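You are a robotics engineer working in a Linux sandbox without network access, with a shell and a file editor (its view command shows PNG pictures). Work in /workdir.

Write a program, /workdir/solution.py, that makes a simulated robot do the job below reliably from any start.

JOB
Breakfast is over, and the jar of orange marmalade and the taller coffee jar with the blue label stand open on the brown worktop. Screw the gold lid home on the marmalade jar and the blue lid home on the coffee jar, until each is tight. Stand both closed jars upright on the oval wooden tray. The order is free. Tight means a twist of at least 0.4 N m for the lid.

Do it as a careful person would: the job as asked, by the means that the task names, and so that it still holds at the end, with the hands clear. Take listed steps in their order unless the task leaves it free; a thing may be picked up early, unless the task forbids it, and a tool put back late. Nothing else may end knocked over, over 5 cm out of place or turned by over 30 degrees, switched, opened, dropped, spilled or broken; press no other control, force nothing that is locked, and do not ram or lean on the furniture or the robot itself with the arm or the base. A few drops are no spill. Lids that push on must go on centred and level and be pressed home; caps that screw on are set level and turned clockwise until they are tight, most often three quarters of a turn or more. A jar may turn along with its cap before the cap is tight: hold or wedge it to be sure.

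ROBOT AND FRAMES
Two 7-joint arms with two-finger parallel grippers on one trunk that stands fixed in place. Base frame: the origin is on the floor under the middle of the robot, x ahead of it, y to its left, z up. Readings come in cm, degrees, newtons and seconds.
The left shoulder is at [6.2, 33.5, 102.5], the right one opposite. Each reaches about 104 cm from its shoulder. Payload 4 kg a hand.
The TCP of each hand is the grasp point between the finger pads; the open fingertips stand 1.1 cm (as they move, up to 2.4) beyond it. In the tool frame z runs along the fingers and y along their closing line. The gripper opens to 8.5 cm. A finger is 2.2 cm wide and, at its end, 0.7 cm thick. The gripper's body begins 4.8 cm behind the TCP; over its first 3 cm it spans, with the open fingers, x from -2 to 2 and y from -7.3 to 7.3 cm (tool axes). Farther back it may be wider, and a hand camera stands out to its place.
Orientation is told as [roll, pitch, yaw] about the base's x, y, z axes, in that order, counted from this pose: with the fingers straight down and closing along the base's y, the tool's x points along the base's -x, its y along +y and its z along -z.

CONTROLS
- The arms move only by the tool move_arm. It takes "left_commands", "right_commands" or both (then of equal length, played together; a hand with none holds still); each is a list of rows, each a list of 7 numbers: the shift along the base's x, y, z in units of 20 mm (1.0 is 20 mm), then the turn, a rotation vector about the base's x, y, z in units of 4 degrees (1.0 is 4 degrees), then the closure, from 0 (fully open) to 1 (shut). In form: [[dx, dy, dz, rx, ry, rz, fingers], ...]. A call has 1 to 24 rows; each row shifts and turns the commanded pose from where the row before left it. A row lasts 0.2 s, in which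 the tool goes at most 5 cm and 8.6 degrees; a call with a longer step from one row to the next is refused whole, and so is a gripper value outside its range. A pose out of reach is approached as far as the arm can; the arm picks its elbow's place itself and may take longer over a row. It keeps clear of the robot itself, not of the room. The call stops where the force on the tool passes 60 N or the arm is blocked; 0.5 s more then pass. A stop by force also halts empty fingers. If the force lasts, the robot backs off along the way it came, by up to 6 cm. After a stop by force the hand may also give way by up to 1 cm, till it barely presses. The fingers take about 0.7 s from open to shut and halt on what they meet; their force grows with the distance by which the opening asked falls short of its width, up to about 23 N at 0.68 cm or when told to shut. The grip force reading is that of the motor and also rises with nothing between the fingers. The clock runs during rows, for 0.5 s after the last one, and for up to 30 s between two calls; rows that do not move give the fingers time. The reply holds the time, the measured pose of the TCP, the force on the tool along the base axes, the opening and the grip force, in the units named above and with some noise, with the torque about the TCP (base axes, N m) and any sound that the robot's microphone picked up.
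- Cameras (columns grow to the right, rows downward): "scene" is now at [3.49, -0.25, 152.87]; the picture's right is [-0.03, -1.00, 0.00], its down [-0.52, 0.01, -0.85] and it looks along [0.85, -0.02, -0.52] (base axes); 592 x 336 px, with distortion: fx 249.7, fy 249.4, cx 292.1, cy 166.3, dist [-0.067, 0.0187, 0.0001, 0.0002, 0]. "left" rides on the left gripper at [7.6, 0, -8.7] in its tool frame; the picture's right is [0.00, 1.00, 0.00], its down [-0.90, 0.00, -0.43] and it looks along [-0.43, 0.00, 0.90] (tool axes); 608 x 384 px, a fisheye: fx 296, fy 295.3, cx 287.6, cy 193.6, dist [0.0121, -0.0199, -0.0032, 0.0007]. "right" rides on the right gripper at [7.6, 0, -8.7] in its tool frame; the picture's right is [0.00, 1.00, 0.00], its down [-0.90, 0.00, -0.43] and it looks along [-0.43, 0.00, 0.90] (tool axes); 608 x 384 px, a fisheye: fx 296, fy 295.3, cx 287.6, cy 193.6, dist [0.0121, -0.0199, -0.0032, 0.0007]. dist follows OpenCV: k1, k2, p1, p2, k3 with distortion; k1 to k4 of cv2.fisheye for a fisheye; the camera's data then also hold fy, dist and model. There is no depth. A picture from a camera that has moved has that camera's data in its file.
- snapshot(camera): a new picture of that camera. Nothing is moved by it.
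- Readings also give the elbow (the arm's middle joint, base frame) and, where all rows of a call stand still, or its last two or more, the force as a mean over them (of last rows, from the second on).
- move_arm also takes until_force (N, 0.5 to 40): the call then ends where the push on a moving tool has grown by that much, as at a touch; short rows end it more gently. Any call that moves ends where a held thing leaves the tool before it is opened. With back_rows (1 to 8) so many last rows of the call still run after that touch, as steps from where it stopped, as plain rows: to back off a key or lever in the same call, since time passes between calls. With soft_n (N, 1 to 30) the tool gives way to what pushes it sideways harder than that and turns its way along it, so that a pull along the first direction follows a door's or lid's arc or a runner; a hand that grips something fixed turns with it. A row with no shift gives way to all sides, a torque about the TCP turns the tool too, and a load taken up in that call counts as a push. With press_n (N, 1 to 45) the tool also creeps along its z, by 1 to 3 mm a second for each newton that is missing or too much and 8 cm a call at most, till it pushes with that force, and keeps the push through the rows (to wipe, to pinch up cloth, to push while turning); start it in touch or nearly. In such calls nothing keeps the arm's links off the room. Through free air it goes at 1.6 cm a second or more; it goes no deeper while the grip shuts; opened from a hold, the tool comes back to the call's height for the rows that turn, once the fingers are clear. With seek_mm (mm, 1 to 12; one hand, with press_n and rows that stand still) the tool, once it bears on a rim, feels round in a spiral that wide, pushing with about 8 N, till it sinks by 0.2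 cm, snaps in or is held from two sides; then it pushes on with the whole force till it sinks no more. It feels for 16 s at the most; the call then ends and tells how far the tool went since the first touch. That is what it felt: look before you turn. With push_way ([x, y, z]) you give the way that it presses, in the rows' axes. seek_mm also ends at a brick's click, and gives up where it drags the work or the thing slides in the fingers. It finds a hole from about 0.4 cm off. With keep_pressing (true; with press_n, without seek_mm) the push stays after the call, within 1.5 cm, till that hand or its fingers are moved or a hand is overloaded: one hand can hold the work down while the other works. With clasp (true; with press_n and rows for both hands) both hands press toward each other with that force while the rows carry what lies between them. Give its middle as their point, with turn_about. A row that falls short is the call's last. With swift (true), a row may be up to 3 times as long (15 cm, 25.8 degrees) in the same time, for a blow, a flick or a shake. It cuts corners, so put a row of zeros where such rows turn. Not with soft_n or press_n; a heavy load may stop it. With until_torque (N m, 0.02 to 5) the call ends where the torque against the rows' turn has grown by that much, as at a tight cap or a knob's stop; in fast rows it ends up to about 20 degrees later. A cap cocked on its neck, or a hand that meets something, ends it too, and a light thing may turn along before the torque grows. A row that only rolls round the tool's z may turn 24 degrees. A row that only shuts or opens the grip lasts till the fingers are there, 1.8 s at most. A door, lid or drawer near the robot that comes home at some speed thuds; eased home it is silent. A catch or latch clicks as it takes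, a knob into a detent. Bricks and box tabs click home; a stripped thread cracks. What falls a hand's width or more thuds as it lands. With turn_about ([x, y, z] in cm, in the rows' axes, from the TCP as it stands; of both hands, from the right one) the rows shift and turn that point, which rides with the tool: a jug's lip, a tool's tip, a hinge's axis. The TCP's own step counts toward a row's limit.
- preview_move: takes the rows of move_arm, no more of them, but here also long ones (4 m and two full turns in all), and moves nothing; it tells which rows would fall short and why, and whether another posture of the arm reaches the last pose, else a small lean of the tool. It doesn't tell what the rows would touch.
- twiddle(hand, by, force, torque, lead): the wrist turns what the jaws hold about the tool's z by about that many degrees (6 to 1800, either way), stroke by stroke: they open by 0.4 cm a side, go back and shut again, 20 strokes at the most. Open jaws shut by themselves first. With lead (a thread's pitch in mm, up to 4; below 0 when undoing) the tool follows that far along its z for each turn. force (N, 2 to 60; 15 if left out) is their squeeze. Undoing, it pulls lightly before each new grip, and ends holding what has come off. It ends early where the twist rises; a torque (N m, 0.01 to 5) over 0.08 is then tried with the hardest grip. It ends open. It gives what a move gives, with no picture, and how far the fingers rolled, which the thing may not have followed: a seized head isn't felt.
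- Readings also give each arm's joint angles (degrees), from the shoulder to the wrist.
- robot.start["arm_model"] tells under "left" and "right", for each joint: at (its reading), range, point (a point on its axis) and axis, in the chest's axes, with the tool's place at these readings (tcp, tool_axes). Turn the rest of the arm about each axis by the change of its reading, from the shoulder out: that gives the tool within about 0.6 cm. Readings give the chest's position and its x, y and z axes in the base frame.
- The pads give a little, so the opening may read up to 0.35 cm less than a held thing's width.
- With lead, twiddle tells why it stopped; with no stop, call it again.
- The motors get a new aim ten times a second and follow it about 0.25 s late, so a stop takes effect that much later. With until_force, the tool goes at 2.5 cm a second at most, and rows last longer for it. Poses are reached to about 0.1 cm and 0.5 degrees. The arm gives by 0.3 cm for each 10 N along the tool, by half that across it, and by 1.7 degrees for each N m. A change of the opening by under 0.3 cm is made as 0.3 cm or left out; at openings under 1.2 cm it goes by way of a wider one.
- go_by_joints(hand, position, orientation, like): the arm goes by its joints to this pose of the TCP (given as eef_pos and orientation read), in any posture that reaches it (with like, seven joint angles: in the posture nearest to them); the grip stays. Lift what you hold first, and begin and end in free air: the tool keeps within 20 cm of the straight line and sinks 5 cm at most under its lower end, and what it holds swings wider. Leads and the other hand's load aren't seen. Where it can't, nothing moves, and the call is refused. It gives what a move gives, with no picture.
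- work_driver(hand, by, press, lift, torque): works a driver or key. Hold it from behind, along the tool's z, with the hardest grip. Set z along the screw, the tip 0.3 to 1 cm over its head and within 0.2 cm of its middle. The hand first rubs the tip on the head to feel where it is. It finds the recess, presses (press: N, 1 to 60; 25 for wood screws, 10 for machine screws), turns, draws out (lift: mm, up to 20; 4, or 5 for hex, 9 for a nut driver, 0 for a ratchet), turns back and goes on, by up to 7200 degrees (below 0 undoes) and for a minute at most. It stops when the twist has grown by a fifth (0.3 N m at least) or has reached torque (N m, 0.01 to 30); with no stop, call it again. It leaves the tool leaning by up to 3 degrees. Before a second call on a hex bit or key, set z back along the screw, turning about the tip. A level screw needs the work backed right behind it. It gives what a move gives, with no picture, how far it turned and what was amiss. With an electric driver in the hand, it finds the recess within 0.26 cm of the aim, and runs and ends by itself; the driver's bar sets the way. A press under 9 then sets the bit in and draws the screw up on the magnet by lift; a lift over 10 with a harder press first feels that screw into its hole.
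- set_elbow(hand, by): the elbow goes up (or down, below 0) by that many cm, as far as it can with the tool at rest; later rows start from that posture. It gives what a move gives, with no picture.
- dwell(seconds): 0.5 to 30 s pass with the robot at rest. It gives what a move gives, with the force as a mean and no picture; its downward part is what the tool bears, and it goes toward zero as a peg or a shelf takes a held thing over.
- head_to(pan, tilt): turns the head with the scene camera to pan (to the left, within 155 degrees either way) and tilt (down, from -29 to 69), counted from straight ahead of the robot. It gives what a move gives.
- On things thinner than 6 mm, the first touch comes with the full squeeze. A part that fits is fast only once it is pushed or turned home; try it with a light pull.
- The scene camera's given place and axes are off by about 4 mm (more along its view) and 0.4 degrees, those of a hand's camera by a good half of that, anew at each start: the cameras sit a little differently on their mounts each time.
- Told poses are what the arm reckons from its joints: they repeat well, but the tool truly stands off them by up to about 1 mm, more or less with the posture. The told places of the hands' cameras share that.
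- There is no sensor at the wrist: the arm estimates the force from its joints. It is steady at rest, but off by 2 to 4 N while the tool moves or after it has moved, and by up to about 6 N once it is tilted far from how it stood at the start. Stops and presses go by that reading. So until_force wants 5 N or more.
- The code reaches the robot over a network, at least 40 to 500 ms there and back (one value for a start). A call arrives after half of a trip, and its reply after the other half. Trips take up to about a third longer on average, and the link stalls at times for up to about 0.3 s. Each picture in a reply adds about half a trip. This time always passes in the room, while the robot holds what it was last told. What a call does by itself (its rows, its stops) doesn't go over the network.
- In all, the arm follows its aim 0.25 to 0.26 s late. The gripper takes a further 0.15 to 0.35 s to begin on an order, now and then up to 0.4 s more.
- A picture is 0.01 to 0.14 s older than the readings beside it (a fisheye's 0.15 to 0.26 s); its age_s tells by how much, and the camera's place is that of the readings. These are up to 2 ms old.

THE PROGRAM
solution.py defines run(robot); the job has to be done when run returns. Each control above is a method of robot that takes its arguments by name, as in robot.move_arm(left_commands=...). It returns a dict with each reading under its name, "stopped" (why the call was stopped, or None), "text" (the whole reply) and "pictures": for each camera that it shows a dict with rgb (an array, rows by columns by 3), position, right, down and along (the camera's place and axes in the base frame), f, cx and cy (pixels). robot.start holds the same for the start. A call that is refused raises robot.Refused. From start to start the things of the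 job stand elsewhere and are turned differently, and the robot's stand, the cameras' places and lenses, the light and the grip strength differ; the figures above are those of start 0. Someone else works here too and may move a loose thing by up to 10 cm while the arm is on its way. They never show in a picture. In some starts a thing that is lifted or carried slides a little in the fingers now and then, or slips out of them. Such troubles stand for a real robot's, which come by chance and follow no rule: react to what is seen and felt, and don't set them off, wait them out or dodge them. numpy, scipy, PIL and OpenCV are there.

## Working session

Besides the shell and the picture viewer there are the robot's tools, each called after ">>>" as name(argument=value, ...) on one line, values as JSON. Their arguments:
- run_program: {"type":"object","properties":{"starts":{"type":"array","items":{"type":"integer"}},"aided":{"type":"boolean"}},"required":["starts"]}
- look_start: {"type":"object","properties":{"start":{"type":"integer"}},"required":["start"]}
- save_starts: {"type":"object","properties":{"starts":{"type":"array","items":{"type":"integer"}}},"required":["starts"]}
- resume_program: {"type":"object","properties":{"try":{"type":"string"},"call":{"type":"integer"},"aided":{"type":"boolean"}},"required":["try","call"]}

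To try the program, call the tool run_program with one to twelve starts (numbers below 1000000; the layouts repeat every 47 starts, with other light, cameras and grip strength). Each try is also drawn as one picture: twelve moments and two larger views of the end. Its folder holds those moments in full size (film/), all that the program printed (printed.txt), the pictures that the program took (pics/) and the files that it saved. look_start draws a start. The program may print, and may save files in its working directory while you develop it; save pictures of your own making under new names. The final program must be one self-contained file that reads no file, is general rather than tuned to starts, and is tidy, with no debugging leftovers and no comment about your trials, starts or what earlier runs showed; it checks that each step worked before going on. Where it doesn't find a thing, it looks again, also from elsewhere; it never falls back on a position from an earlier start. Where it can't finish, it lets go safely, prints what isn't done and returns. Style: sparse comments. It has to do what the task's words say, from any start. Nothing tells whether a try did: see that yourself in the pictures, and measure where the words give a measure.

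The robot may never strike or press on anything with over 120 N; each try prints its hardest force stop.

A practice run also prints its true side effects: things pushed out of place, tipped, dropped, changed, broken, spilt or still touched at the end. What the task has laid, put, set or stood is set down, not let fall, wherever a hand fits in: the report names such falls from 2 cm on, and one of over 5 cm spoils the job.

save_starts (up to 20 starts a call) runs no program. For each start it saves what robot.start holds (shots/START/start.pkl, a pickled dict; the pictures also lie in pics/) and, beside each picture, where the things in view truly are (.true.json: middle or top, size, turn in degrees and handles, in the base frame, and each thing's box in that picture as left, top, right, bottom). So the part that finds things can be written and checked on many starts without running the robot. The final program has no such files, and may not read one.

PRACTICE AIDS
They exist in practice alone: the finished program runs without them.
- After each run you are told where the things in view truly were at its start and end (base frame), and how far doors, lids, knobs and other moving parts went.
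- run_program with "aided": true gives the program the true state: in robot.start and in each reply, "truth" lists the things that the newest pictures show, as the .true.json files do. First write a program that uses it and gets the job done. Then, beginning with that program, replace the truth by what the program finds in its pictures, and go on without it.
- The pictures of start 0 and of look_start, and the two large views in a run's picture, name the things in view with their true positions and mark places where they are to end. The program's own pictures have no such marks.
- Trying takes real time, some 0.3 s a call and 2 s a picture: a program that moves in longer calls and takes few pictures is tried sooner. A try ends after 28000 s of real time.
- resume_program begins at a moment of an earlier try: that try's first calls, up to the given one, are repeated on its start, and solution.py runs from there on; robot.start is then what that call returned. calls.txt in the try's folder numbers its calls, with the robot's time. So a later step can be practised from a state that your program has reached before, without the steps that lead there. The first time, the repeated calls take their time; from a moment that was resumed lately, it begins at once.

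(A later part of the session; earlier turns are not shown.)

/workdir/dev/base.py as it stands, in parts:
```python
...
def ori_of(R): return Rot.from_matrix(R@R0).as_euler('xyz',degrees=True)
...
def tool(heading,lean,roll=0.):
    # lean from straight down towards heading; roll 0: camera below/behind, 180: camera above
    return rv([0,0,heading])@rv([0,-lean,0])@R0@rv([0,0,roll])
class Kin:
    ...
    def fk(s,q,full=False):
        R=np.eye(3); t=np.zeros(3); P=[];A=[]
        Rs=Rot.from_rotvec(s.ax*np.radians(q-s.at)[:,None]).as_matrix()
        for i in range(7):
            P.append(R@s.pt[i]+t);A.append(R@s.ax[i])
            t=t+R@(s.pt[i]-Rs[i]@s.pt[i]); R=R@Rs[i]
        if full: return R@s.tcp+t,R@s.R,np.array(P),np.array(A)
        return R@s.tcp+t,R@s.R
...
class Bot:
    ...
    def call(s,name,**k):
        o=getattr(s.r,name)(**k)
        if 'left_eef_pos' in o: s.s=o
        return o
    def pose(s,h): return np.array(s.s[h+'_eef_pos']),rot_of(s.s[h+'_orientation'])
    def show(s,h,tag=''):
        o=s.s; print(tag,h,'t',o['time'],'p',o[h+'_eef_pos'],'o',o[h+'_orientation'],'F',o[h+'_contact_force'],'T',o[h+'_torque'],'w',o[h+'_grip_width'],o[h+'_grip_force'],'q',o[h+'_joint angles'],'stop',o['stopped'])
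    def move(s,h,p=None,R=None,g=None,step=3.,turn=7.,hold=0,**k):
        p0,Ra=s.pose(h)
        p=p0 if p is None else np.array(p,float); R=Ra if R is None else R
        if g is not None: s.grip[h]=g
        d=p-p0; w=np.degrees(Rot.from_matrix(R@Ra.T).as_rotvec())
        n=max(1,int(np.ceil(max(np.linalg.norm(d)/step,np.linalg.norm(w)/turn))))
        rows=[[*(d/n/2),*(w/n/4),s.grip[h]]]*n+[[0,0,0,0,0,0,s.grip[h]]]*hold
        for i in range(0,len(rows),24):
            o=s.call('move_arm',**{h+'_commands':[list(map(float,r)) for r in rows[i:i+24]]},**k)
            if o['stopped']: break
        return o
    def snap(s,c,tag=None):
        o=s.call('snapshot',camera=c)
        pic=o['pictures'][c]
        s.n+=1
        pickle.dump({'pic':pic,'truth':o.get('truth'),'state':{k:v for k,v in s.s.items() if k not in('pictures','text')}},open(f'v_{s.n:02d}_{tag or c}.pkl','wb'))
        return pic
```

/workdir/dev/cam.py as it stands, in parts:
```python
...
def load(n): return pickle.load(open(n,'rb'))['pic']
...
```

View /workdir/dev/m.png

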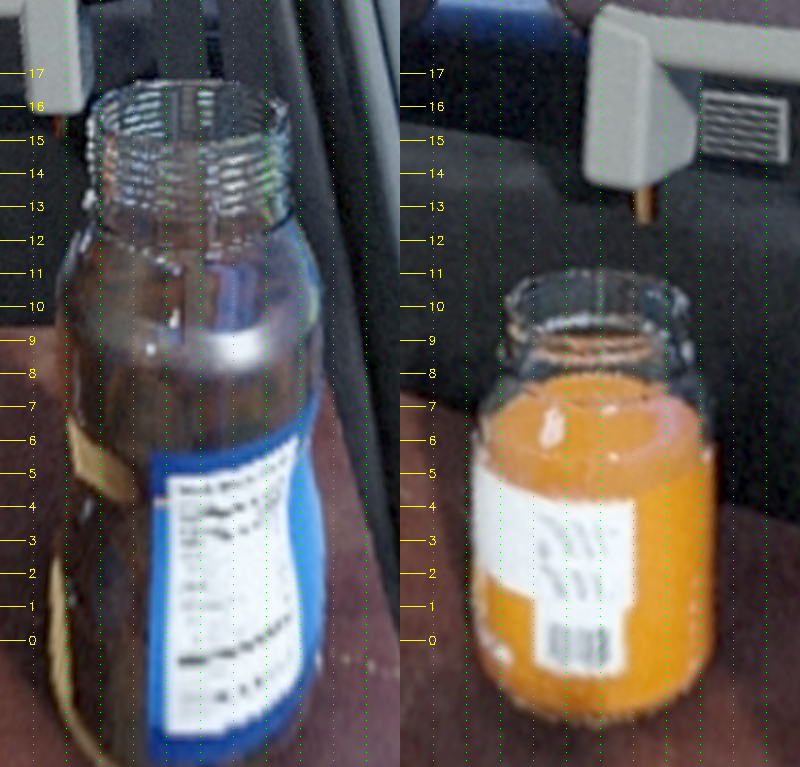

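```bash
cd /workdir; cat >> dev/base.py <<'E'
def posture(K,hand,p,R,swivel,sgn=1):
    # swivel: elbow's angle from straight up, positive outwards
    S=K.pt[1]; W=np.array(p)-30.95*R[:,2]; d=np.linalg.norm(W-S); u=(W-S)/d
    a=(42.08**2-31.44**2+d*d)/(2*d); r=np.sqrt(max(42.08**2-a*a,0))
    up=np.array([0,0,1.])-u*u[2]; up/=np.linalg.norm(up); out=np.cross(up,u)*(1 if hand=='left' else -1)
    E=S+a*u+r*(np.cos(np.radians(swivel))*up+np.sin(np.radians(swivel))*out)
    best=None
    for q5 in(0,-90,90):
      for q7 in(-100,0,100):
        q=np.array([0,40,0,50,q5,sgn*50,q7],float)
        def f(q):
            t,B,P,A=K.fk(q,True)
            return np.r_[t-p,Rot.from_matrix(B@R.T).as_rotvec()*30,.1*(P[3]-E)]
        lo,hi=K.rng[:,0]+2.,K.rng[:,1]-2.; lo[1]=0
        if sgn>0: lo[5]=0
        else: hi[5]=0
        s=least_squares(f,q,bounds=(lo,hi),max_nfev=40)
        if best is None or s.cost<best.cost: best=s
        if best.cost<.02: return best.x,np.linalg.norm(best.fun[:6])
    return best.x,np.linalg.norm(best.fun[:6])
def jgo(b,h,p,R,swivel,sgn=1):
    K=Kin(b.r.start,h); q,e=posture(K,h,np.array(p,float),R,swivel,sgn); print('like',q.round(),round(e,2))
    b.call('go_by_joints',hand=h,position=list(map(float,p)),orientation=list(map(float,ori_of(R))),like=list(map(float,q))); b.show(h,'jgo'); print('   elbow',b.s[h+'_elbow'])
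def extra(o):
    return [l for l in o['text'].split('\n') if not any(l.startswith(k) for k in('time','left_','right_','chest','head pan'))]
E
python3 - <<'E'
import sys; sys.path.insert(0,'/workdir/dev')
from base import *
np.set_printoptions(precision=1,suppress=True)
st=pickle.load(open('shots/1/start.pkl','rb'))
K=Kin(st,'left')
for p,hd in(([60,5,105],-27),([80,-3,92],-27),([91.9,-9,90],-27),([67,-7,90],-35),([67,-19,90],-40),([72,-25,90],-40),([57,-19,90],-40),([79,13,91],-15),([70,13,91],-15),([92,13,91],-15)):
    for sw,sg in((0,-1),(45,1),(70,1),(90,1)):
        q,e=posture(K,'left',np.array(p,float),tool(hd,80,180),sw,sg); print(p,sw,q,round(e,2),K.fk(q,True)[2][3])
K=Kin(st,'right')
for p,R in(([68,-6,90],tool(0,0,0)),([67,-19,104],tool(0,0,0)),([72,-18,115],tool(0,45,180)),([90,-26,100],tool(0,55,180))):
    for sw in(0,-15):
        q,e=posture(K,'right',np.array(p,float),R,sw); print(p,sw,q,round(e,2),K.fk(q,True)[2][3])
E
```

```text
[60, 5, 105] 0 [ 28.9  27.4   1.7 132.2  -0.3 -59.6  -0.7] 0.0 [ 23.2  24.1 139.8]
[60, 5, 105] 45 [ -16.2   48.4  -65.9  130.7  162.5   67.7 -131.1] 0.01 [ 35.6  42.5 130.9]
[60, 5, 105] 70 [ -20.6   66.6  -85.2  130.6  158.2   76.9 -106.8] 0.01 [ 41.5  47.6 119.8]
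[60, 5, 105] 90 [-19.3  81.3 -98.3 130.6 157.9  85.2 -88.5] 0.01 [ 44.8  47.9 109.4]
[80, -3, 92] 0 [ 25.9  58.5   1.2  91.    2.5 -49.6  -2.3] 0.0 [ 38.5  17.8 124.5]
[80, -3, 92] 45 [  -3.7   74.3  -57.1   89.4  173.    49.8 -121.2] 1.06 [ 46.2  36.4 114.4]
[80, -3, 92] 70 [  -8.8   85.5  -74.1   89.3  173.    51.  -101.1] 0.83 [ 47.2  40.4 106.4]
[80, -3, 92] 90 [-10.4  95.5 -87.7  89.2 173.   52.2 -84.2] 0.75 [47.  41.7 99. ]
[91.9, -9, 90] 0 [ 26.1  73.2   1.5  54.6   3.4 -27.8  -4.2] 0.0 [ 42.4  15.8 114.6]
[91.9, -9, 90] 45 [   8.2   83.3  -53.9   53.   173.    28.1 -119.9] 0.52 [ 47.4  27.8 107.9]
[91.9, -9, 90] 70 [   5.    90.   -71.6   52.9  173.    29.1 -100.9] 0.32 [ 48.   30.3 103.1]
[91.9, -9, 90] 90 [  4.1  96.6 -87.6  52.9 173.   30.2 -83.6] 0.26 [47.9 31.2 98.3]
[67, -7, 90] 0 [ 32.7  56.2   1.3 110.    3.4 -66.2  -1.9] 0.0 [ 35.7  14.6 125.9]
[67, -7, 90] 45 [   2.9   68.2  -41.8  108.7 -173.    64.2 -143. ] 1.1 [ 44.9  31.7 118.5]
[67, -7, 90] 70 [  -6.2   81.6  -60.9  108.4 -173.    63.6 -120. ] 1.27 [ 47.2  38.4 109.2]
[67, -7, 90] 90 [  -9.9   94.   -74.6  108.3 -173.    63.5 -101.2] 1.45 [ 47.2  41.2 100.2]
[67, -19, 90] 0 [ 41.4  59.5   1.2  95.2  -0.6 -54.7  -0.8] 0.0 [ 33.6   9.5 123.8]
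[67, -19, 90] 45 [  14.3   71.2  -48.9   93.7  173.    55.5 -130.4] 1.36 [ 44.6  23.9 116.5]
[67, -19, 90] 70 [   6.8   82.7  -68.1   93.4  173.    56.2 -108.3] 1.44 [ 47.5  29.  108.4]
[67, -19, 90] 90 [  3.9  92.8 -82.   93.3 173.   56.8 -91. ] 1.57 [ 48.   31.3 101. ]
[72, -25, 90] 0 [ 42.6  65.    1.3  77.2  -2.7 -42.2   0.5] 0.0 [ 34.5   7.6 120.2]
[72, -25, 90] 45 [  20.4   74.9  -46.2   75.8  173.    44.4 -130.8] 0.6 [ 44.2  19.6 113.9]
[72, -25, 90] 70 [  14.3   84.   -65.5   75.5  173.    45.7 -109.7] 0.73 [ 46.7  23.6 107.4]
[72, -25, 90] 90 [ 12.   91.6 -79.   75.4 173.   46.5 -94.1] 0.93 [ 47.4  25.3 101.9]
[57, -19, 90] 0 [ 50.3  56.2   1.3 109.8 -10.1 -66.    1.4] 0.0 [ 28.8   6.5 125.9]
[57, -19, 90] 45 [  19.4   69.6  -46.8  108.5  173.    72.7 -135.2] 0.01 [ 43.3  20.7 117.6]
[57, -19, 90] 70 [  13.9   77.1  -59.7  108.2  173.    74.1 -120.8] 0.61 [ 45.9  24.  112.4]
[57, -19, 90] 90 [   7.8  110.9  -94.6  108.1 -173.    75.7  -76.7] 0.83 [45.3 28.9 88.1]
[79, 13, 91] 0 [ 16.2  55.9   1.3 104.9  -0.4 -60.7  -1. ] 0.0 [ 39.6  23.8 126.1]
[79, 13, 91] 45 [ -13.9   69.2  -51.   103.3  173.    61.6 -130. ] 1.38 [ 43.8  43.2 117.9]
[79, 13, 91] 70 [ -21.6   81.8  -69.8  103.   173.    62.5 -107.7] 1.43 [ 44.3  49.2 109. ]
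[79, 13, 91] 90 [-24.6  92.9 -83.3 102.9 173.   63.1 -90.1] 1.54 [ 43.8  51.5 101. ]
[70, 13, 91] 0 [ 20.2  53.2   1.5 121.5  -4.2 -74.6  -0.8] 0.0 [ 37.8  21.9 127.7]
[70, 13, 91] 45 [  -9.9   64.4  -44.9  120.1  173.    77.4 -139.2] 1.0 [ 43.1  40.2 121. ]
[70, 13, 91] 70 [ -19.1   75.7  -62.8  119.8  173.    78.4 -118.8] 1.4 [ 44.1  47.1 113.4]
[70, 13, 91] 90 [ -26.2  106.4  -86.6  119.8 -173.    79.5  -83.1] 1.3 [41.9 52.  91.2]
[92, 13, 91] 0 [ 12.7  64.3   1.3  76.4   4.7 -40.8  -4.2] 0.0 [ 43.1  25.2 120.7]
[92, 13, 91] 45 [ -13.7   80.   -60.5   74.7  173.    39.9 -114.9] 1.03 [ 46.   43.7 110.3]
[92, 13, 91] 70 [-17.3  89.  -76.2  74.6 173.   40.9 -96.9] 0.73 [ 45.9  46.5 103.8]
[92, 13, 91] 90 [-18.2  97.4 -89.7  74.6 173.   42.  -81. ] 0.57 [45.4 47.2 97.7]
[68, -6, 90] 0 [ 24.   59.6   2.2  35.5  -1.9  84.9 157.3] 0.01 [ 39.4 -18.7 123.8]
[68, -6, 90] -15 [ 28.5  59.8  18.8  36.  -16.2  85.8 162.4] 0.01 [ 38.3 -16.1 123.5]
[67, -19, 104] 0 [ 13.4  48.4   2.2  33.3  -1.7  98.3 167.8] 0.0 [ 36.7 -26.2 130.4]
[67, -19, 104] -15 [ 18.3  48.6  19.9  33.8 -15.   99.1 172.7] 0.0 [ 36.3 -23.6 130.2]
[72, -18, 115] 0 [ 19.5  21.6   1.3  77.   19.7  39.7 -28.9] 0.0 [ 20.8 -28.3 141.6]
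[72, -18, 115] -15 [ 39.8  23.1  32.8  77.9  -3.7  38.2 -12.1] 0.0 [ 19.3 -22.7 141.1]
[90, -26, 100] 0 [  7.3  46.8   1.3  68.7  25.8  10.9 -29.8] 0.0 [ 36.5 -29.6 131.3]
[90, -26, 100] -15 [ 17.   47.6  21.   69.3 -35.4  11.7  20.7] 0.0 [ 36.  -24.4 130.7]
```

```bash
cd /workdir; cat > dev/e2.py <<'E'
def run(robot):
    b=Bot(robot)
    b.call('head_to',pan=-3,tilt=40)
    J=np.array([91.9,-9,84.8]); RL=tool(-27,82,180)
    jgo(b,'left',[60,7,104],RL,0,-1)
    jgo(b,'right',[50,-26,112],tool(0,0,0),-10)
    g=J+[0,0,5.2]
    b.move('left',g-RL[:,2]*12,hold=3); b.show('left'); b.snap('left')
    b.move('left',g,step=1.5,hold=3); b.show('left'); b.snap('left')
    o=b.move('left',g=1.,hold=3); b.show('left','grip'); print(extra(o))
    b.call('dwell',seconds=.5); b.show('left','dwell')
    b.move('left',g+[0,0,1.],step=.5,hold=3); b.show('left','lift'); b.snap('left')
    # gold lid
    b.move('right',[67,-7,97],hold=3); b.show('right'); b.snap('right')
    b.move('right',[68,-6,90],hold=3); b.show('right'); b.snap('right')
    b.move('right',[68,-6,87.0],step=1,hold=3); b.show('right'); b.snap('right')
    o=b.move('right',g=1.,hold=3); b.show('right','grip'); print(extra(o)); b.snap('right')
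    b.move('right',[68,-6,90],hold=3); b.show('right');
    b.move('right',[62,-22,102],hold=3); b.show('right'); b.snap('right')
    W=np.array([67,-10,90.])
    b.move('left',W+[0,0,1],tool(-35,82,180),step=2,hold=3); b.show('left')
    b.move('left',W,step=.5,hold=3); b.show('left','down'); b.snap('left')
    b.move('right',R=tool(0,0,145),turn=20); b.show('right'); b.snap('right')
    o=b.move('right',[67,-10,101],hold=3); b.show('right'); print(extra(o)); b.snap('right'); b.snap('left'); b.snap('scene')
    for dz in (0,-2,-4.8):
        print(dz,b.call('preview_move',right_commands=[[0,0,dz/2,0,0,0,1]]+[[0,0,0,0,0,-2,1]]*20)['text'])
        print(dz,b.call('preview_move',right_commands=[[0,0,dz/2,0,0,0,1]]+[[0,0,0,0,0,2,1]]*20)['text'])
E
cat dev/base.py dev/e2.py > solution.py
```

```text
(no output)
```

>>> run_program(starts=[1], aided=true)

```text
start 1: the program ran to its end; ended at 55 s after 37 calls; force stops 0; side effects: jam jar is still touched; picture: runs/005_start1/film.png
truly, at the start (base frame, cm): orange marmalade jar middle [91.9, -9.0, 89.9], turned -147.0 degrees; oval wooden tray middle [79.0, 13.0, 85.6], turned -90.0 degrees; coffee jar middle [85.6, -26.1, 92.9], turned 21.0 degrees; lid middle [67.0, -19.0, 86.1], turned -90.0 degrees
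truly, at the end (base frame, cm): orange marmalade jar middle [67.3, -10.2, 91.3], turned -154.0 degrees; oval wooden tray middle [79.0, 13.0, 85.6], turned -90.0 degrees; coffee jar middle [85.6, -26.1, 92.9], turned 21.0 degrees; lid middle [68.0, -6.0, 85.5], turned -90.0 degrees; lid middle [67.0, -19.0, 86.1], turned -90.0 degrees; sliding worktop middle [79.7, -1.0, 83.7], slid to 0.0 (shut 0.0, open 30.5); breakfast board middle [76.0, -2.0, 57.1], turned -90.0 degrees; breakfast board middle [76.6, -0.8, 57.2], turned -90.0 degrees; breakfast board middle [77.2, 0.5, 57.3], turned -90.0 degrees; rosette sticker middle [103.9, -9.4, 112.0], turned -90.0 degrees; plate drawer middle [79.4, 7.5, 53.5], slid to 0.0 (shut 0.0, open 30.0); passenger headrest middle [109.7, -10.3, 110.0], slid to -0.0 (shut 0.0, open 6.0)
truly, parts that move: sliding worktop slides from 0 (shut) to 305 (open) mm: 0 at the start, 0 to 0 on the way, 0 at the end; passenger headrest slides from 0 (shut) to 60 (open) mm: -0 at the start, -0 to -0 on the way, -0 at the end; plate drawer slides from 0 (shut) to 300 (open) mm: 0 at the start, 0 to 0 on the way, 0 at the end
97, 89.98] o [0.5, 81.9, 153.3] F [-0.2, 0.9, 0.0] T [0.04, 0.04, 0.0] w 7.12 28.8 q [26.1, 74.0, 1.8, 54.8, 3.6, -30.8, -4.6] stop None
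["left joints allow a turn about the tool's z of: [350.0, -350.0]"]
dwell left t 22.8 p [91.87, -8.97, 89.98] o [0.5, 81.9, 153.3] F [-0.2, 1.0, -0.1] T [0.05, 0.04, -0.02] w 7.12 28.9 q [26.1, 74.0, 1.8, 54.8, 3.7, -30.8, -4.6] stop None
lift left t 24.8 p [91.84, -8.93, 89.99] o [1.9, 81.4, 154.7] F [-0.6, 0.7, -5.0] T [-0.01, -0.08, 0.09] w 7.12 28.6 q [26.0, 73.7, 1.5, 55.0, 3.9, -30.2, -4.8] stop None
 right t 28.6 p [66.94, -7.0, 96.98] o [-0.1, 0.2, 0.0] F [1.5, -0.2, 0.2] T [-0.03, 0.18, -0.19] w 8.52 0.0 q [23.8, 56.1, 3.2, 30.1, -2.6, 94.0, 157.8] stop None
 right t 29.9 p [67.16, -6.86, 96.15] o [-0.1, 0.1, 0.0] F [0.1, 1.1, 1.1] T [-0.1, 0.01, -0.2] w 8.52 0.0 q [23.8, 56.6, 3.1, 30.6, -2.5, 92.9, 157.8] stop None
 right t 31.3 p [67.15, -6.88, 96.11] o [-0.1, 0.1, 0.0] F [0.1, 1.0, 1.0] T [-0.11, 0.01, -0.21] w 8.52 0.0 q [23.8, 56.6, 3.1, 30.6, -2.5, 92.9, 157.8] stop None
grip right t 34.3 p [67.19, -6.88, 96.1] o [-0.1, 0.1, 0.0] F [0.0, 1.1, 1.0] T [-0.11, -0.02, -0.21] w 0.0 15.9 q [23.8, 56.7, 3.1, 30.4, -2.5, 93.0, 157.8] stop None
["right joints allow a turn about the tool's z of: [340.0, -20.0]"]
 right t 36.0 p [67.67, -6.27, 92.07] o [-0.1, 0.2, 0.0] F [1.1, 1.0, 0.7] T [-0.04, 0.1, -0.09] w 0.0 15.7 q [24.0, 58.5, 2.7, 34.0, -2.3, 87.7, 157.5] stop None
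 right t 38.8 p [61.94, -22.03, 101.93] o [-0.1, 0.2, 0.0] F [0.9, 1.0, 1.2] T [-0.16, 0.15, -0.08] w 0.0 16.0 q [12.4, 37.8, 3.1, 57.4, -1.8, 85.1, 170.2] stop None
 left t 43.1 p [67.08, -10.01, 92.0] o [-2.0, 82.3, 143.5] F [-0.7, 2.4, -3.1] T [0.18, 0.08, -0.08] w 7.12 29.0 q [35.4, 55.7, 0.0, 107.1, -1.0, -65.2, 0.5] stop None
down left t 45.5 p [67.18, -10.13, 91.36] o [-4.6, 83.2, 141.0] F [-0.6, 2.3, 10.8] T [0.22, 0.21, -0.08] w 7.12 28.9 q [35.6, 57.3, 0.1, 106.6, -1.2, -67.1, 0.8] stop None
 right t 49.1 p [62.0, -22.03, 101.97] o [0.2, -0.2, -145.0] F [0.6, 0.3, 1.1] T [0.11, 0.1, 0.06] w 0.0 16.0 q [32.8, 43.1, 50.5, 58.5, -31.5, 90.7, 43.3] stop None
 right t 51.9 p [66.94, -10.02, 101.04] o [0.2, -0.1, -145.0] F [0.1, 0.2, -0.5] T [0.06, 0.12, 0.04] w 0.0 15.9 q [30.1, 56.2, 44.8, 27.9, -36.7, 102.5, 24.7] stop None
["right joints allow a turn about the tool's z of: [200.0, -150.0]"]
0 every row is in reach
0 every row is in reach
-2 every row is in reach
-2 every row is in reach
-4.8 every row is in reach
-4.8 every row is in reach
```

```bash
cd /workdir/runs/005_start1; head -12 printed.txt; ls; python3 - <<'E'
import pickle,cv2,numpy as np,glob
L=lambda n: pickle.load(open(n,'rb'))['pic']['rgb']
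fs=sorted(glob.glob('v_*.pkl')); print(fs)
ims=[cv2.resize(L(fs[i]),(608,384)) for i in(0,1,2,3,4,8,10,11,12)]
m=np.vstack([np.hstack(ims[r*3:r*3+3]) for r in range(3)])
cv2.imwrite('/workdir/dev/m.png',m[...,::-1])
E
```

```text
like [ 25.  30.   2. 135.   3. -67.  -2.] 0.0
jgo left t 10.9 p [60.01, 7.02, 103.98] o [-0.5, 81.8, 152.3] F [-0.7, 0.6, 0.8] T [0.16, 0.04, -0.03] w 8.52 0.0 q [24.6, 30.3, 0.9, 134.8, 3.8, -67.0, -1.4] stop None
   elbow [25.61, 24.59, 138.8]
like [ 14.  18.   7.  71.  -2.  91. 173.] 0.05
jgo right t 12.7 p [50.03, -25.98, 111.99] o [-0.1, 0.3, 0.0] F [1.0, 1.0, 1.3] T [-0.12, 0.14, 0.02] w 8.52 0.1 q [11.7, 18.4, 4.2, 70.6, -1.2, 91.3, 172.2] stop None
   elbow [19.19, -30.8, 142.41]
 left t 15.8 p [81.31, -3.64, 91.67] o [-0.6, 81.8, 152.2] F [-0.7, 2.8, 1.2] T [-0.1, 0.25, -0.09] w 8.52 0.0 q [26.3, 60.8, 2.0, 87.8, 2.8, -50.5, -3.2] stop None
 left t 19.2 p [91.84, -8.96, 89.95] o [-0.6, 81.8, 152.2] F [-0.2, 1.5, -0.3] T [-0.07, -0.02, -0.04] w 8.52 0.1 q [26.2, 73.9, 1.9, 54.9, 3.5, -30.7, -4.5] stop None
grip left t 21.6 p [91.87, -8.97, 89.98] o [0.5, 81.9, 153.3] F [-0.2, 0.9, 0.0] T [0.04, 0.04, 0.0] w 7.12 28.8 q [26.1, 74.0, 1.8, 54.8, 3.6, -30.8, -4.6] stop None
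["left joints allow a turn about the tool's z of: [350.0, -350.0]"]
dwell left t 22.8 p [91.87, -8.97, 89.98] o [0.5, 81.9, 153.3] F [-0.2, 1.0, -0.1] T [0.05, 0.04, -0.02] w 7.12 28.9 q [26.1, 74.0, 1.8, 54.8, 3.7, -30.8, -4.6] stop None
lift left t 24.8 p [91.84, -8.93, 89.99] o [1.9, 81.4, 154.7] F [-0.6, 0.7, -5.0] T [-0.01, -0.08, 0.09] w 7.12 28.6 q [26.0, 73.7, 1.5, 55.0, 3.9, -30.2, -4.8] stop None
calls.txt
film
film.png
pics
printed.txt
solution.py
v_01_left.pkl
v_02_left.pkl
v_03_left.pkl
v_04_right.pkl
v_05_right.pkl
v_06_right.pkl
v_07_right.pkl
v_08_right.pkl
v_09_left.pkl
v_10_right.pkl
v_11_right.pkl
v_12_left.pkl
v_13_scene.pkl
['v_01_left.pkl', 'v_02_left.pkl', 'v_03_left.pkl', 'v_04_right.pkl', 'v_05_right.pkl', 'v_06_right.pkl', 'v_07_right.pkl', 'v_08_right.pkl', 'v_09_left.pkl', 'v_10_right.pkl', 'v_11_right.pkl', 'v_12_left.pkl', 'v_13_scene.pkl']
```

View /workdir/dev/m.png

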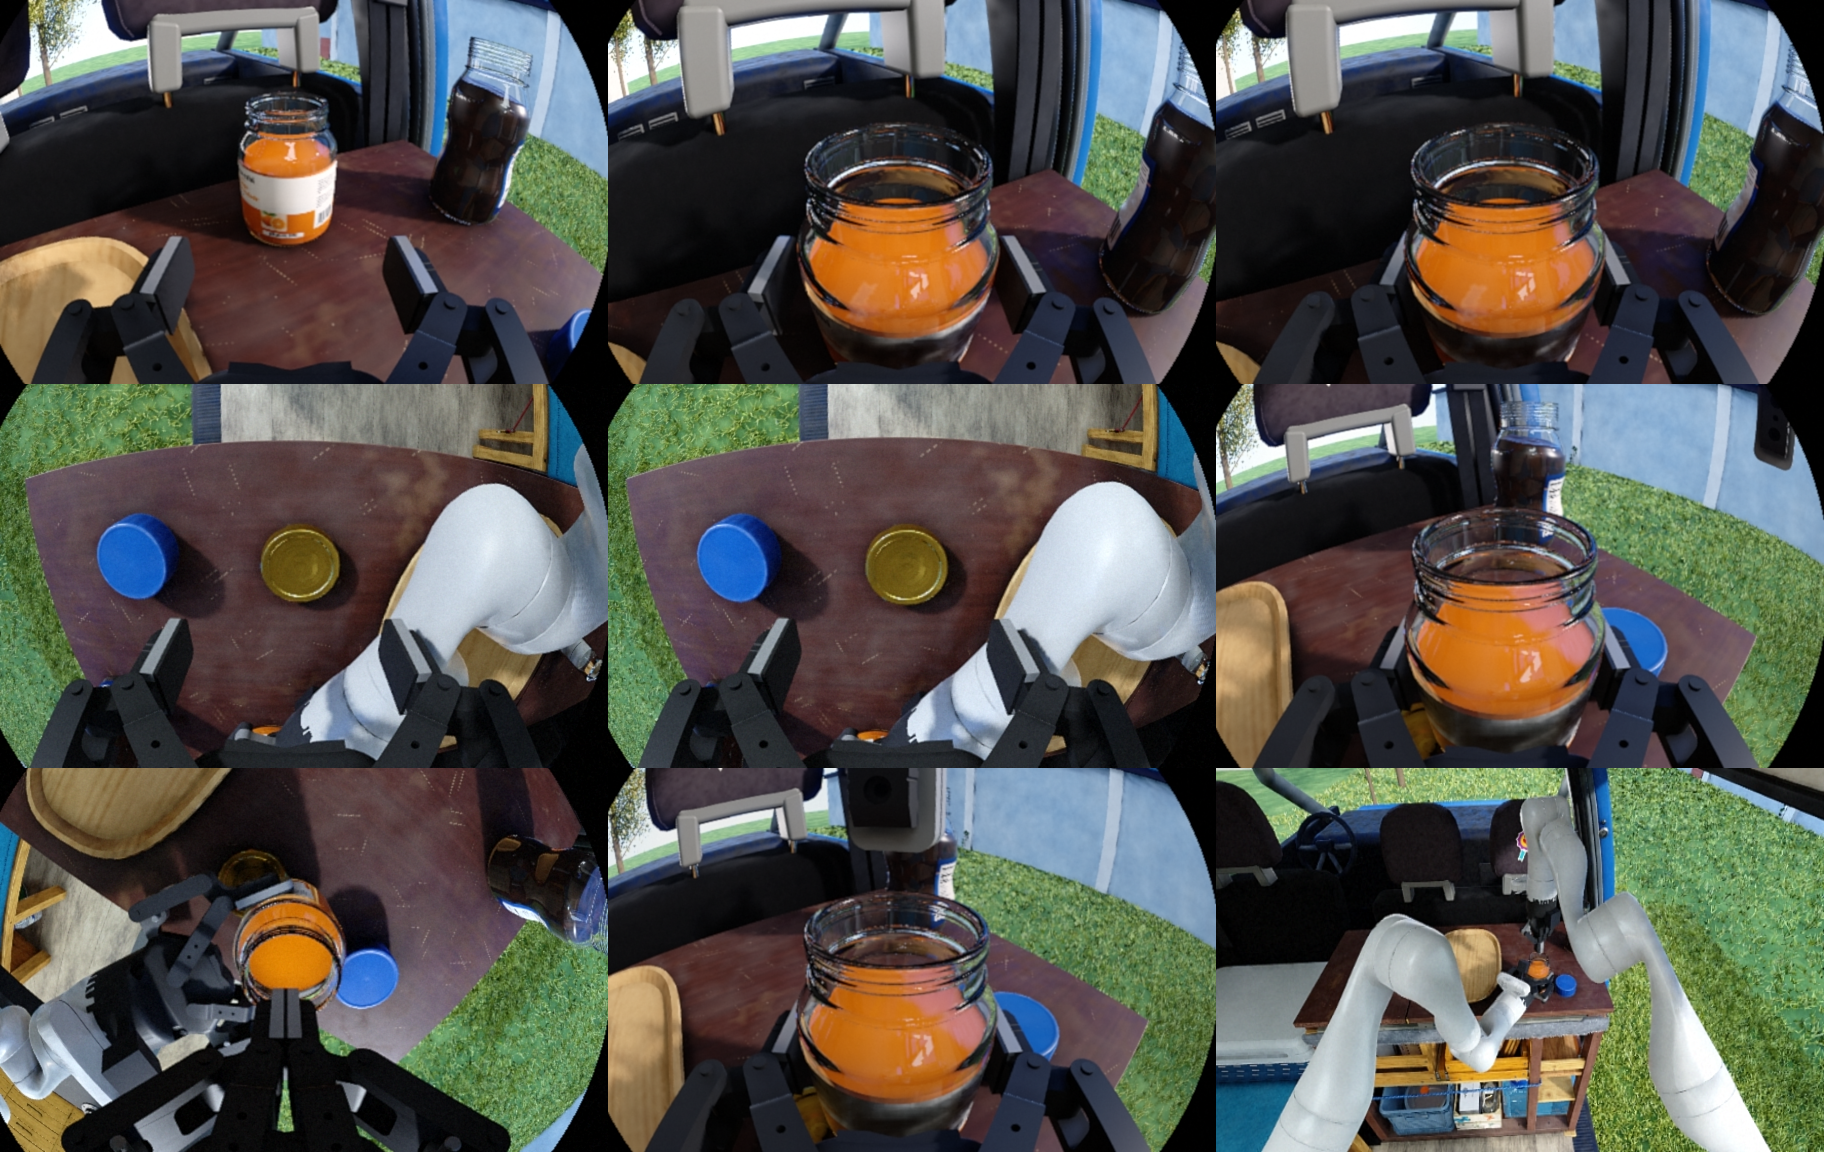

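```bash
cd /workdir; python3 - <<'E'
s=open('dev/base.py').read()
s=s.replace("""        s.n=0
""","""        s.n=0; s.aim={h:s.pose(h) for h in('left','right')}
""")
s=s.replace("""        if 'left_eef_pos' in o: s.s=o
""","""        if 'left_eef_pos' in o: s.s=o
        e=[l for l in extra(o) if 'joints allow' not in l]
        if e and name not in('snapshot',): print('   >>',name,e)
        if name in('go_by_joints','twiddle','set_elbow'): s.aim[k['hand']]=s.pose(k['hand'])
""")
s=s.replace("p0,Ra=s.pose(h)\n","p0,Ra=s.aim[h]\n")
s=s.replace("""            if o['stopped']: break
        return o""","""            if o['stopped']: break
        s.aim[h]=s.pose(h) if o['stopped'] or 'short' in o['text'] or k.get('press_n') else (p,R)
        return o""")
open('dev/base.py','w').write(s)
E
cat > dev/e2.py <<'E'
def run(robot):
    b=Bot(robot)
    b.call('head_to',pan=-3,tilt=40)
    J=np.array([91.9,-9,84.8]); RL=tool(-27,82,180)
    jgo(b,'right',[60,-15,105],tool(0,0,30),-10)
    b.move('right',[68,-6,90],hold=3); b.show('right'); b.snap('right')
    b.move('right',[68,-6,87.0],step=1,hold=3); b.show('right'); b.snap('right')
    o=b.move('right',g=1.,hold=3); b.show('right','grip'); b.snap('right')
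    b.move('right',[68,-6,90],hold=3); b.show('right');
    b.move('right',[66,-26,100],hold=3); b.show('right'); b.snap('right')
    jgo(b,'left',[60,7,104],RL,0,-1)
    g=J+[0,0,5.2]
    b.move('left',g-RL[:,2]*12,hold=3); b.show('left')
    b.move('left',g,step=1.5,hold=3); b.show('left')
    o=b.move('left',g=1.,hold=3); b.show('left','grip')
    b.move('left',g+[0,0,1.5],step=.5,hold=3); b.show('left','lift')
    b.call('dwell',seconds=1); b.show('left','dwell')
    b.call('dwell',seconds=2); b.show('left','dwell')
    W=np.array([67,-9,90.])
    b.move('left',W+[0,0,1.5],tool(-35,82,180),step=2,hold=3); b.show('left')
    b.move('left',W,step=.5,hold=3); b.show('left','down'); b.snap('left')
    b.call('dwell',seconds=1); b.show('left','dwell')
    b.move('right',R=tool(0,0,145),turn=20); b.show('right'); b.snap('right')
    o=b.move('right',[67,-9,100],hold=3); b.show('right'); b.snap('right'); b.snap('left'); b.snap('scene')
    for dz in (0,-2,-3.9):
        print(dz,b.call('preview_move',right_commands=[[0,0,dz/2,0,0,0,1]]+[[0,0,0,0,0,-2,1]]*20)['text'])
        print(dz,b.call('preview_move',right_commands=[[0,0,dz/2,0,0,0,1]]+[[0,0,0,0,0,2,1]]*20)['text'])
E
cat dev/base.py dev/e2.py > solution.py
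```

```text
(no output)
```

>>> run_program(starts=[1], aided=true)

```text
start 1: the program ran to its end; ended at 58 s after 34 calls; force stops 0; side effects: jam jar is still touched; jam jar/cap is still touched; picture: runs/006_start1/film.png
truly, at the start (base frame, cm): orange marmalade jar middle [91.9, -9.0, 89.9], turned -147.0 degrees; oval wooden tray middle [79.0, 13.0, 85.6], turned -90.0 degrees; coffee jar middle [85.6, -26.1, 92.9], turned 21.0 degrees; lid middle [67.0, -19.0, 86.1], turned -90.0 degrees
truly, at the end (base frame, cm): orange marmalade jar middle [67.0, -8.9, 90.0], turned -154.0 degrees; oval wooden tray middle [79.0, 13.0, 85.6], turned -90.0 degrees; coffee jar middle [85.6, -26.1, 92.9], turned 21.0 degrees; lid middle [67.2, -9.0, 98.5], turned 156.0 degrees; lid middle [67.0, -19.0, 86.1], turned -90.0 degrees; sliding worktop middle [79.7, -1.0, 83.7], slid to 0.0 (shut 0.0, open 30.5); plate middle [75.0, 2.1, 58.1], turned -90.0 degrees; breakfast board middle [76.0, -2.0, 57.1], turned -90.0 degrees; plate middle [75.0, 3.1, 58.0], turned -90.0 degrees; breakfast board middle [76.6, -0.8, 57.2], turned -90.0 degrees; breakfast board middle [77.2, 0.5, 57.3], turned -90.0 degrees; rosette sticker middle [103.9, -9.4, 112.0], turned -90.0 degrees; plate drawer middle [79.4, 7.5, 53.5], slid to 0.0 (shut 0.0, open 30.0); passenger headrest middle [109.7, -10.3, 110.0], slid to -0.0 (shut 0.0, open 6.0)
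truly, parts that move: sliding worktop slides from 0 (shut) to 305 (open) mm: 0 at the start, 0 to 0 on the way, 0 at the end; passenger headrest slides from 0 (shut) to 60 (open) mm: -0 at the start, -0 to -0 on the way, -0 at the end; plate drawer slides from 0 (shut) to 300 (open) mm: 0 at the start, 0 to 0 on the way, 0 at the end
. 135.   3. -67.  -2.] 0.0
jgo left t 26.4 p [59.95, 6.99, 103.92] o [0.8, 81.9, 153.7] F [1.0, 0.8, -0.3] T [-0.09, -0.02, -0.13] w 8.52 0.1 q [25.7, 30.4, 2.3, 135.0, 3.8, -67.4, -2.2] stop None
   elbow [25.49, 24.2, 138.7]
 left t 29.6 p [81.28, -3.61, 91.73] o [0.6, 81.9, 153.5] F [-1.3, 1.0, 1.8] T [0.02, 0.38, 0.07] w 8.52 0.0 q [26.2, 60.8, 1.9, 87.9, 2.6, -50.7, -3.1] stop None
 left t 32.8 p [91.95, -9.06, 90.04] o [0.5, 81.9, 153.5] F [-0.8, 1.0, 1.1] T [-0.07, 0.05, 0.03] w 8.52 0.2 q [26.2, 74.1, 1.8, 54.5, 3.3, -30.5, -4.4] stop None
grip left t 34.9 p [91.93, -9.06, 90.06] o [0.2, 81.9, 153.0] F [-0.2, -1.1, 1.4] T [-0.05, 0.12, 0.04] w 7.12 29.2 q [26.1, 74.0, 1.7, 54.6, 3.4, -30.6, -4.4] stop None
lift left t 36.9 p [91.77, -8.93, 90.11] o [0.2, 81.1, 153.0] F [0.5, 1.2, -3.7] T [0.0, 0.07, -0.08] w 7.12 29.0 q [26.1, 73.3, 1.6, 55.2, 3.6, -29.7, -4.4] stop None
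dwell left t 38.6 p [91.82, -8.94, 90.11] o [0.2, 81.1, 153.1] F [-0.2, 1.1, -3.2] T [0.01, 0.11, -0.1] w 7.12 28.3 q [26.1, 73.4, 1.6, 55.0, 3.6, -29.6, -4.4] stop None
dwell left t 41.4 p [91.82, -8.94, 90.1] o [0.2, 81.1, 153.1] F [-0.3, 1.0, -2.9] T [0.0, 0.08, -0.09] w 7.12 28.7 q [26.1, 73.4, 1.6, 55.0, 3.6, -29.6, -4.4] stop None
 left t 45.4 p [66.96, -9.03, 91.55] o [-0.2, 82.1, 145.1] F [0.2, 1.8, -3.8] T [0.13, 0.02, -0.17] w 7.12 28.3 q [34.0, 55.9, -0.5, 108.3, 0.3, -66.4, 0.4] stop None
down left t 47.3 p [67.03, -9.03, 90.1] o [0.0, 82.1, 145.3] F [-0.7, 1.9, -1.1] T [0.2, 0.11, 0.07] w 7.12 28.6 q [33.9, 58.0, -0.5, 107.7, 0.4, -67.8, 0.4] stop None
dwell left t 49.5 p [67.03, -9.03, 90.1] o [0.0, 82.1, 145.3] F [-0.2, 1.7, -0.7] T [0.18, 0.08, 0.08] w 7.12 28.7 q [33.9, 57.9, -0.5, 107.7, 0.4, -67.7, 0.4] stop None
 right t 52.1 p [66.07, -25.93, 100.05] o [-0.1, 0.0, -144.7] F [0.4, -0.2, 0.0] T [0.04, -0.03, -0.25] w 6.12 28.8 q [25.7, 49.1, 52.4, 51.0, -36.9, 93.2, 47.7] stop None
 right t 55.1 p [67.06, -9.01, 100.1] o [-0.1, 0.0, -144.7] F [1.0, 0.4, -1.2] T [-0.05, 0.05, 0.05] w 6.12 28.4 q [31.6, 57.5, 49.4, 28.1, -41.0, 102.5, 25.2] stop None
   >> preview_move ['every row is in reach']
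0 every row is in reach
   >> preview_move ['every row is in reach']
0 every row is in reach
   >> preview_move ['every row is in reach']
-2 every row is in reach
   >> preview_move ['every row is in reach']
-2 every row is in reach
   >> preview_move ['every row is in reach']
-3.9 every row is in reach
   >> preview_move ['every row is in reach']
-3.9 every row is in reach
```

```bash
cd /workdir/runs/006_start1; head -8 printed.txt; cat > /workdir/dev/mont.py <<'E'
import sys,pickle,cv2,numpy as np,glob
# usage: mont.py dir cols scale idx...
d=sys.argv[1]; cols=int(sys.argv[2]); sc=float(sys.argv[3]); idx=[int(a) for a in sys.argv[4:]]
ims=[]
for i in idx:
    f=glob.glob(f'{d}/v_{i:02d}_*.pkl')[0]; im=pickle.load(open(f,'rb'))['pic']['rgb']
    im=cv2.resize(im,(int(608*sc),int(384*sc)),interpolation=cv2.INTER_CUBIC); cv2.putText(im,f.split('/')[-1][2:-4],(5,15),0,.5,(255,255,0)); ims.append(im)
while len(ims)%cols: ims.append(ims[0]*0)
cv2.imwrite('/workdir/dev/m.png',np.vstack([np.hstack(ims[r:r+cols]) for r in range(0,len(ims),cols)])[...,::-1])
E
ls *.pkl; python3 /workdir/dev/mont.py . 3 1 1 2 3 7 8 9
```

```text
like [ 25.  37.  16.  53.  -9.  90. 137.] 0.0
jgo right t 3.8 p [59.97, -15.0, 104.94] o [0.0, 0.1, -30.2] F [0.9, 0.5, -0.3] T [-0.12, 0.02, 0.0] w 8.52 0.1 q [24.0, 37.3, 12.9, 53.1, -7.9, 90.4, 136.2] stop None
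   elbow [29.7, -23.1, 135.79]
 right t 6.6 p [68.01, -6.0, 90.05] o [0.1, 0.1, -30.1] F [0.4, 0.3, 0.9] T [-0.08, 0.07, -0.1] w 8.52 0.1 q [26.2, 59.6, 10.3, 35.5, -9.1, 85.3, 129.7] stop None
 right t 8.9 p [68.03, -5.98, 87.1] o [0.1, 0.1, -30.1] F [0.7, -0.1, 0.9] T [-0.04, 0.1, -0.07] w 8.52 0.1 q [26.3, 60.5, 9.9, 39.1, -8.8, 80.8, 129.9] stop None
grip right t 11.5 p [68.03, -5.98, 87.12] o [0.1, 0.1, -30.1] F [0.8, -0.1, 1.0] T [-0.02, 0.11, -0.1] w 6.12 28.6 q [26.3, 60.5, 9.9, 39.1, -8.8, 80.9, 129.9] stop None
 right t 13.5 p [68.04, -5.98, 90.07] o [0.1, 0.1, -30.1] F [2.3, 0.2, 0.2] T [0.01, 0.26, 0.03] w 6.12 28.5 q [26.6, 59.6, 12.0, 35.5, -10.5, 85.4, 130.2] stop None
 right t 16.4 p [66.08, -25.97, 100.08] o [-0.2, -0.1, -30.0] F [0.6, 0.1, 0.1] T [-0.12, 0.11, -0.21] w 6.12 28.4 q [11.6, 43.9, 12.4, 49.8, -8.4, 87.1, 147.8] stop None
v_01_right.pkl
v_02_right.pkl
v_03_right.pkl
v_04_right.pkl
v_05_left.pkl
v_06_right.pkl
v_07_right.pkl
v_08_left.pkl
v_09_scene.pkl
```

View /workdir/dev/m.png

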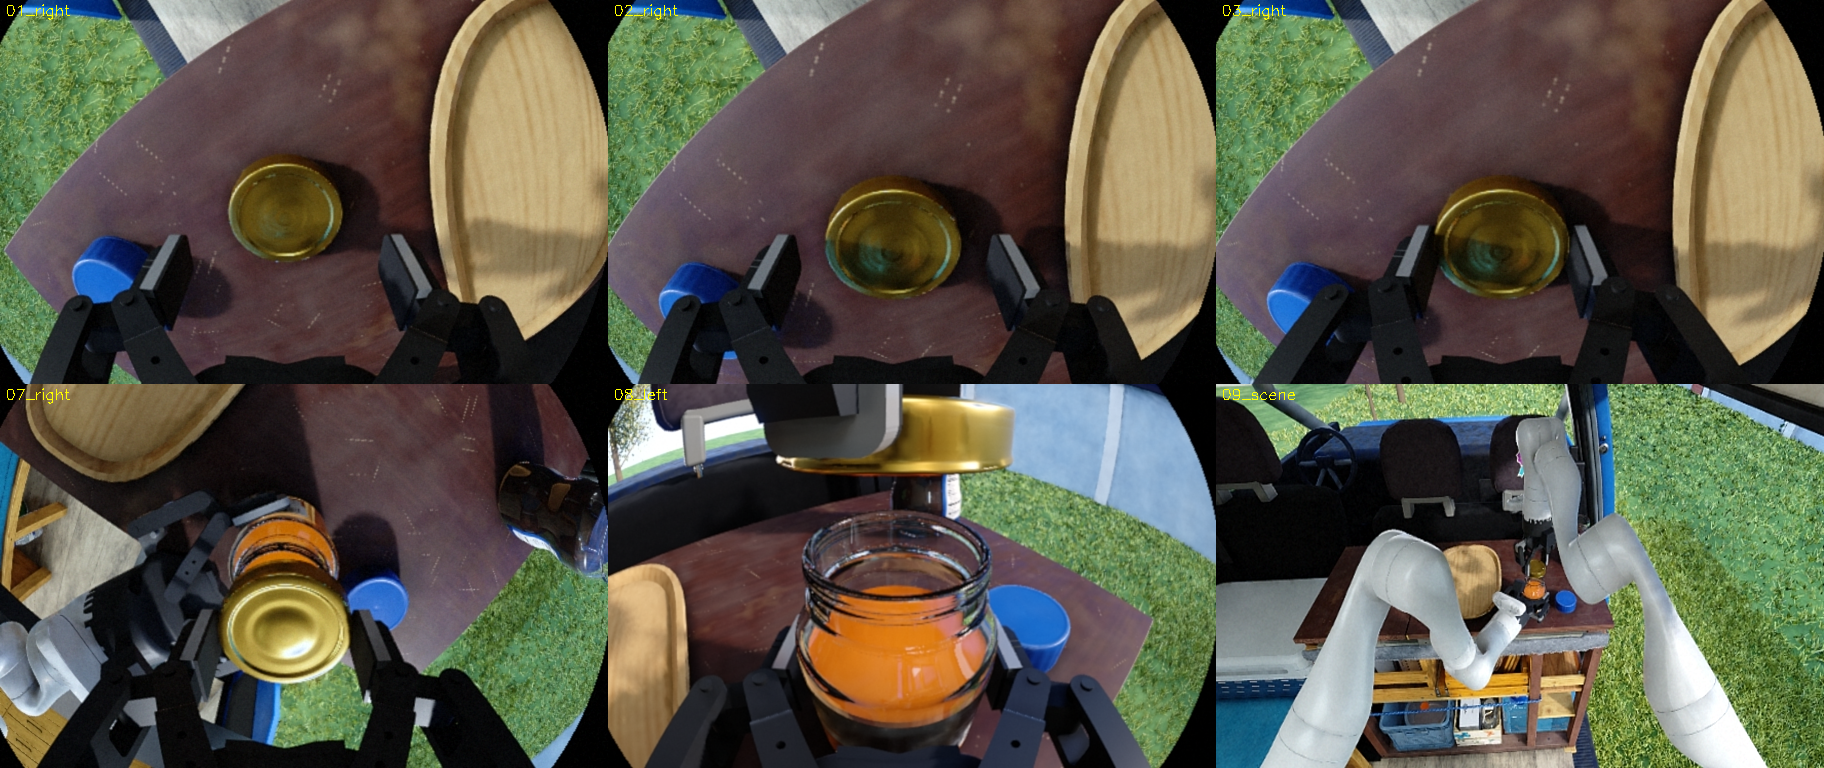

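```bash
cd /workdir; tail -12 runs/006_start1/calls.txt; cat > dev/e3.py <<'E'
def tr(o):
    for t in o.get('truth',[]):
        if t['name'] in('lid','orange marmalade jar') and abs(t['centre'][1]+9)<3: print('     ',t['name'],t['centre'],t['yaw'],t['tilt'],t['size'])
def brief(b,tag):
    o=b.s; print(tag,'t',o['time'],'p',o['right_eef_pos'],'yaw',o['right_orientation'][2],'F',o['right_contact_force'],'Tz',o['right_torque'][2],'LTz',o['left_torque'][2],'LFz',o['left_contact_force'][2],'w',o['right_grip_width'],'q7',o['right_joint angles'][6],o['stopped'])
def run(robot):
    b=Bot(robot)
    b.move('right',[66.85,-8.9,98.5],tool(0,0,40),turn=20,hold=3); brief(b,'hover'); b.snap('left')
    b.move('right',[66.85,-8.9,95],step=.2,until_force=6); brief(b,'touch'); b.snap('left'); tr(b.call('snapshot',camera='left'))
    b.call('dwell',seconds=.5); brief(b,'dwell')
    for i in range(20):
        o=b.call('move_arm',right_commands=[[0,0,0,0,0,-1.25,1]]*3+[[0,0,0,0,0,0,1]]*0,press_n=6,until_torque=.6); brief(b,f'turn{i}')
        if o['stopped']: break
    b.snap('left'); tr(b.call('snapshot',camera='left'))
E
cat dev/base.py dev/e3.py > solution.py
```

```text
23 52.1 s move_arm
24 52.4 s snapshot
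25 55.1 s move_arm
26 55.3 s snapshot
27 55.7 s snapshot
28 56.1 s snapshot
29 56.5 s preview_move
30 56.8 s preview_move
31 57.1 s preview_move
32 57.3 s preview_move
33 57.6 s preview_move
34 57.9 s preview_move
```

>>> resume_program(try="006_start1", call=28, aided=true)

```text
start 1: the program crashed; ended at 57 s after 1 calls; force stops 0; side effects: jam jar is still touched; jam jar/cap is still touched; picture: runs/007_start1/film.png
truly, at the start (base frame, cm): orange marmalade jar middle [91.9, -9.0, 89.9], turned -147.0 degrees; oval wooden tray middle [79.0, 13.0, 85.6], turned -90.0 degrees; coffee jar middle [85.6, -26.1, 92.9], turned 21.0 degrees; lid middle [67.0, -19.0, 86.1], turned -90.0 degrees
truly, at the end (base frame, cm): orange marmalade jar middle [67.0, -8.9, 90.0], turned -154.0 degrees; oval wooden tray middle [79.0, 13.0, 85.6], turned -90.0 degrees; coffee jar middle [85.6, -26.1, 92.9], turned 21.0 degrees; lid middle [67.2, -9.0, 98.5], turned 156.0 degrees; lid middle [67.0, -19.0, 86.1], turned -90.0 degrees; sliding worktop middle [79.7, -1.0, 83.7], slid to 0.0 (shut 0.0, open 30.5); plate middle [75.0, 2.1, 58.1], turned -90.0 degrees; breakfast board middle [76.0, -2.0, 57.1], turned -90.0 degrees; plate middle [75.0, 3.1, 58.0], turned -90.0 degrees; breakfast board middle [76.6, -0.8, 57.2], turned -90.0 degrees; breakfast board middle [77.2, 0.5, 57.3], turned -90.0 degrees; plate middle [75.0, 5.0, 58.0], turned -90.0 degrees; bowl middle [71.8, 10.9, 60.3], turned -91.0 degrees; bowl middle [71.8, 12.5, 60.3], turned -90.0 degrees; bowl middle [71.8, 14.3, 60.7], turned -90.0 degrees; rosette sticker middle [103.9, -9.4, 112.0], turned -90.0 degrees
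truly, parts that move: sliding worktop slides from 0 (shut) to 305 (open) mm: 0 at the start, 0 to 0 on the way, 0 at the end; passenger headrest slides from 0 (shut) to 60 (open) mm: -0 at the start, -0 to -0 on the way, -0 at the end
Traceback (most recent call last):
  File "solution.py", line 97, in run
    b.move('right',[66.85,-8.9,98.5],tool(0,0,40),turn=20,hold=3); brief(b,'hover'); b.snap('left')
    ~~~~~~^^^^^^^^^^^^^^^^^^^^^^^^^^^^^^^^^^^^^^^^^^^^^^^^^^^^^^^
  File "solution.py", line 55, in move
    o=s.call('move_arm',**{h+'_commands':[list(map(float,r)) for r in rows[i:i+24]]},**k)
  File "solution.py", line 38, in call
    o=getattr(s.r,name)(**k)
Refused: row 1 steps farther than a row can; nothing moved
```

```bash
cd /workdir; sed -i 's/turn=20,hold=3/turn=8,hold=3/' dev/e3.py; cat dev/base.py dev/e3.py > solution.py
```

```text
(no output)
```

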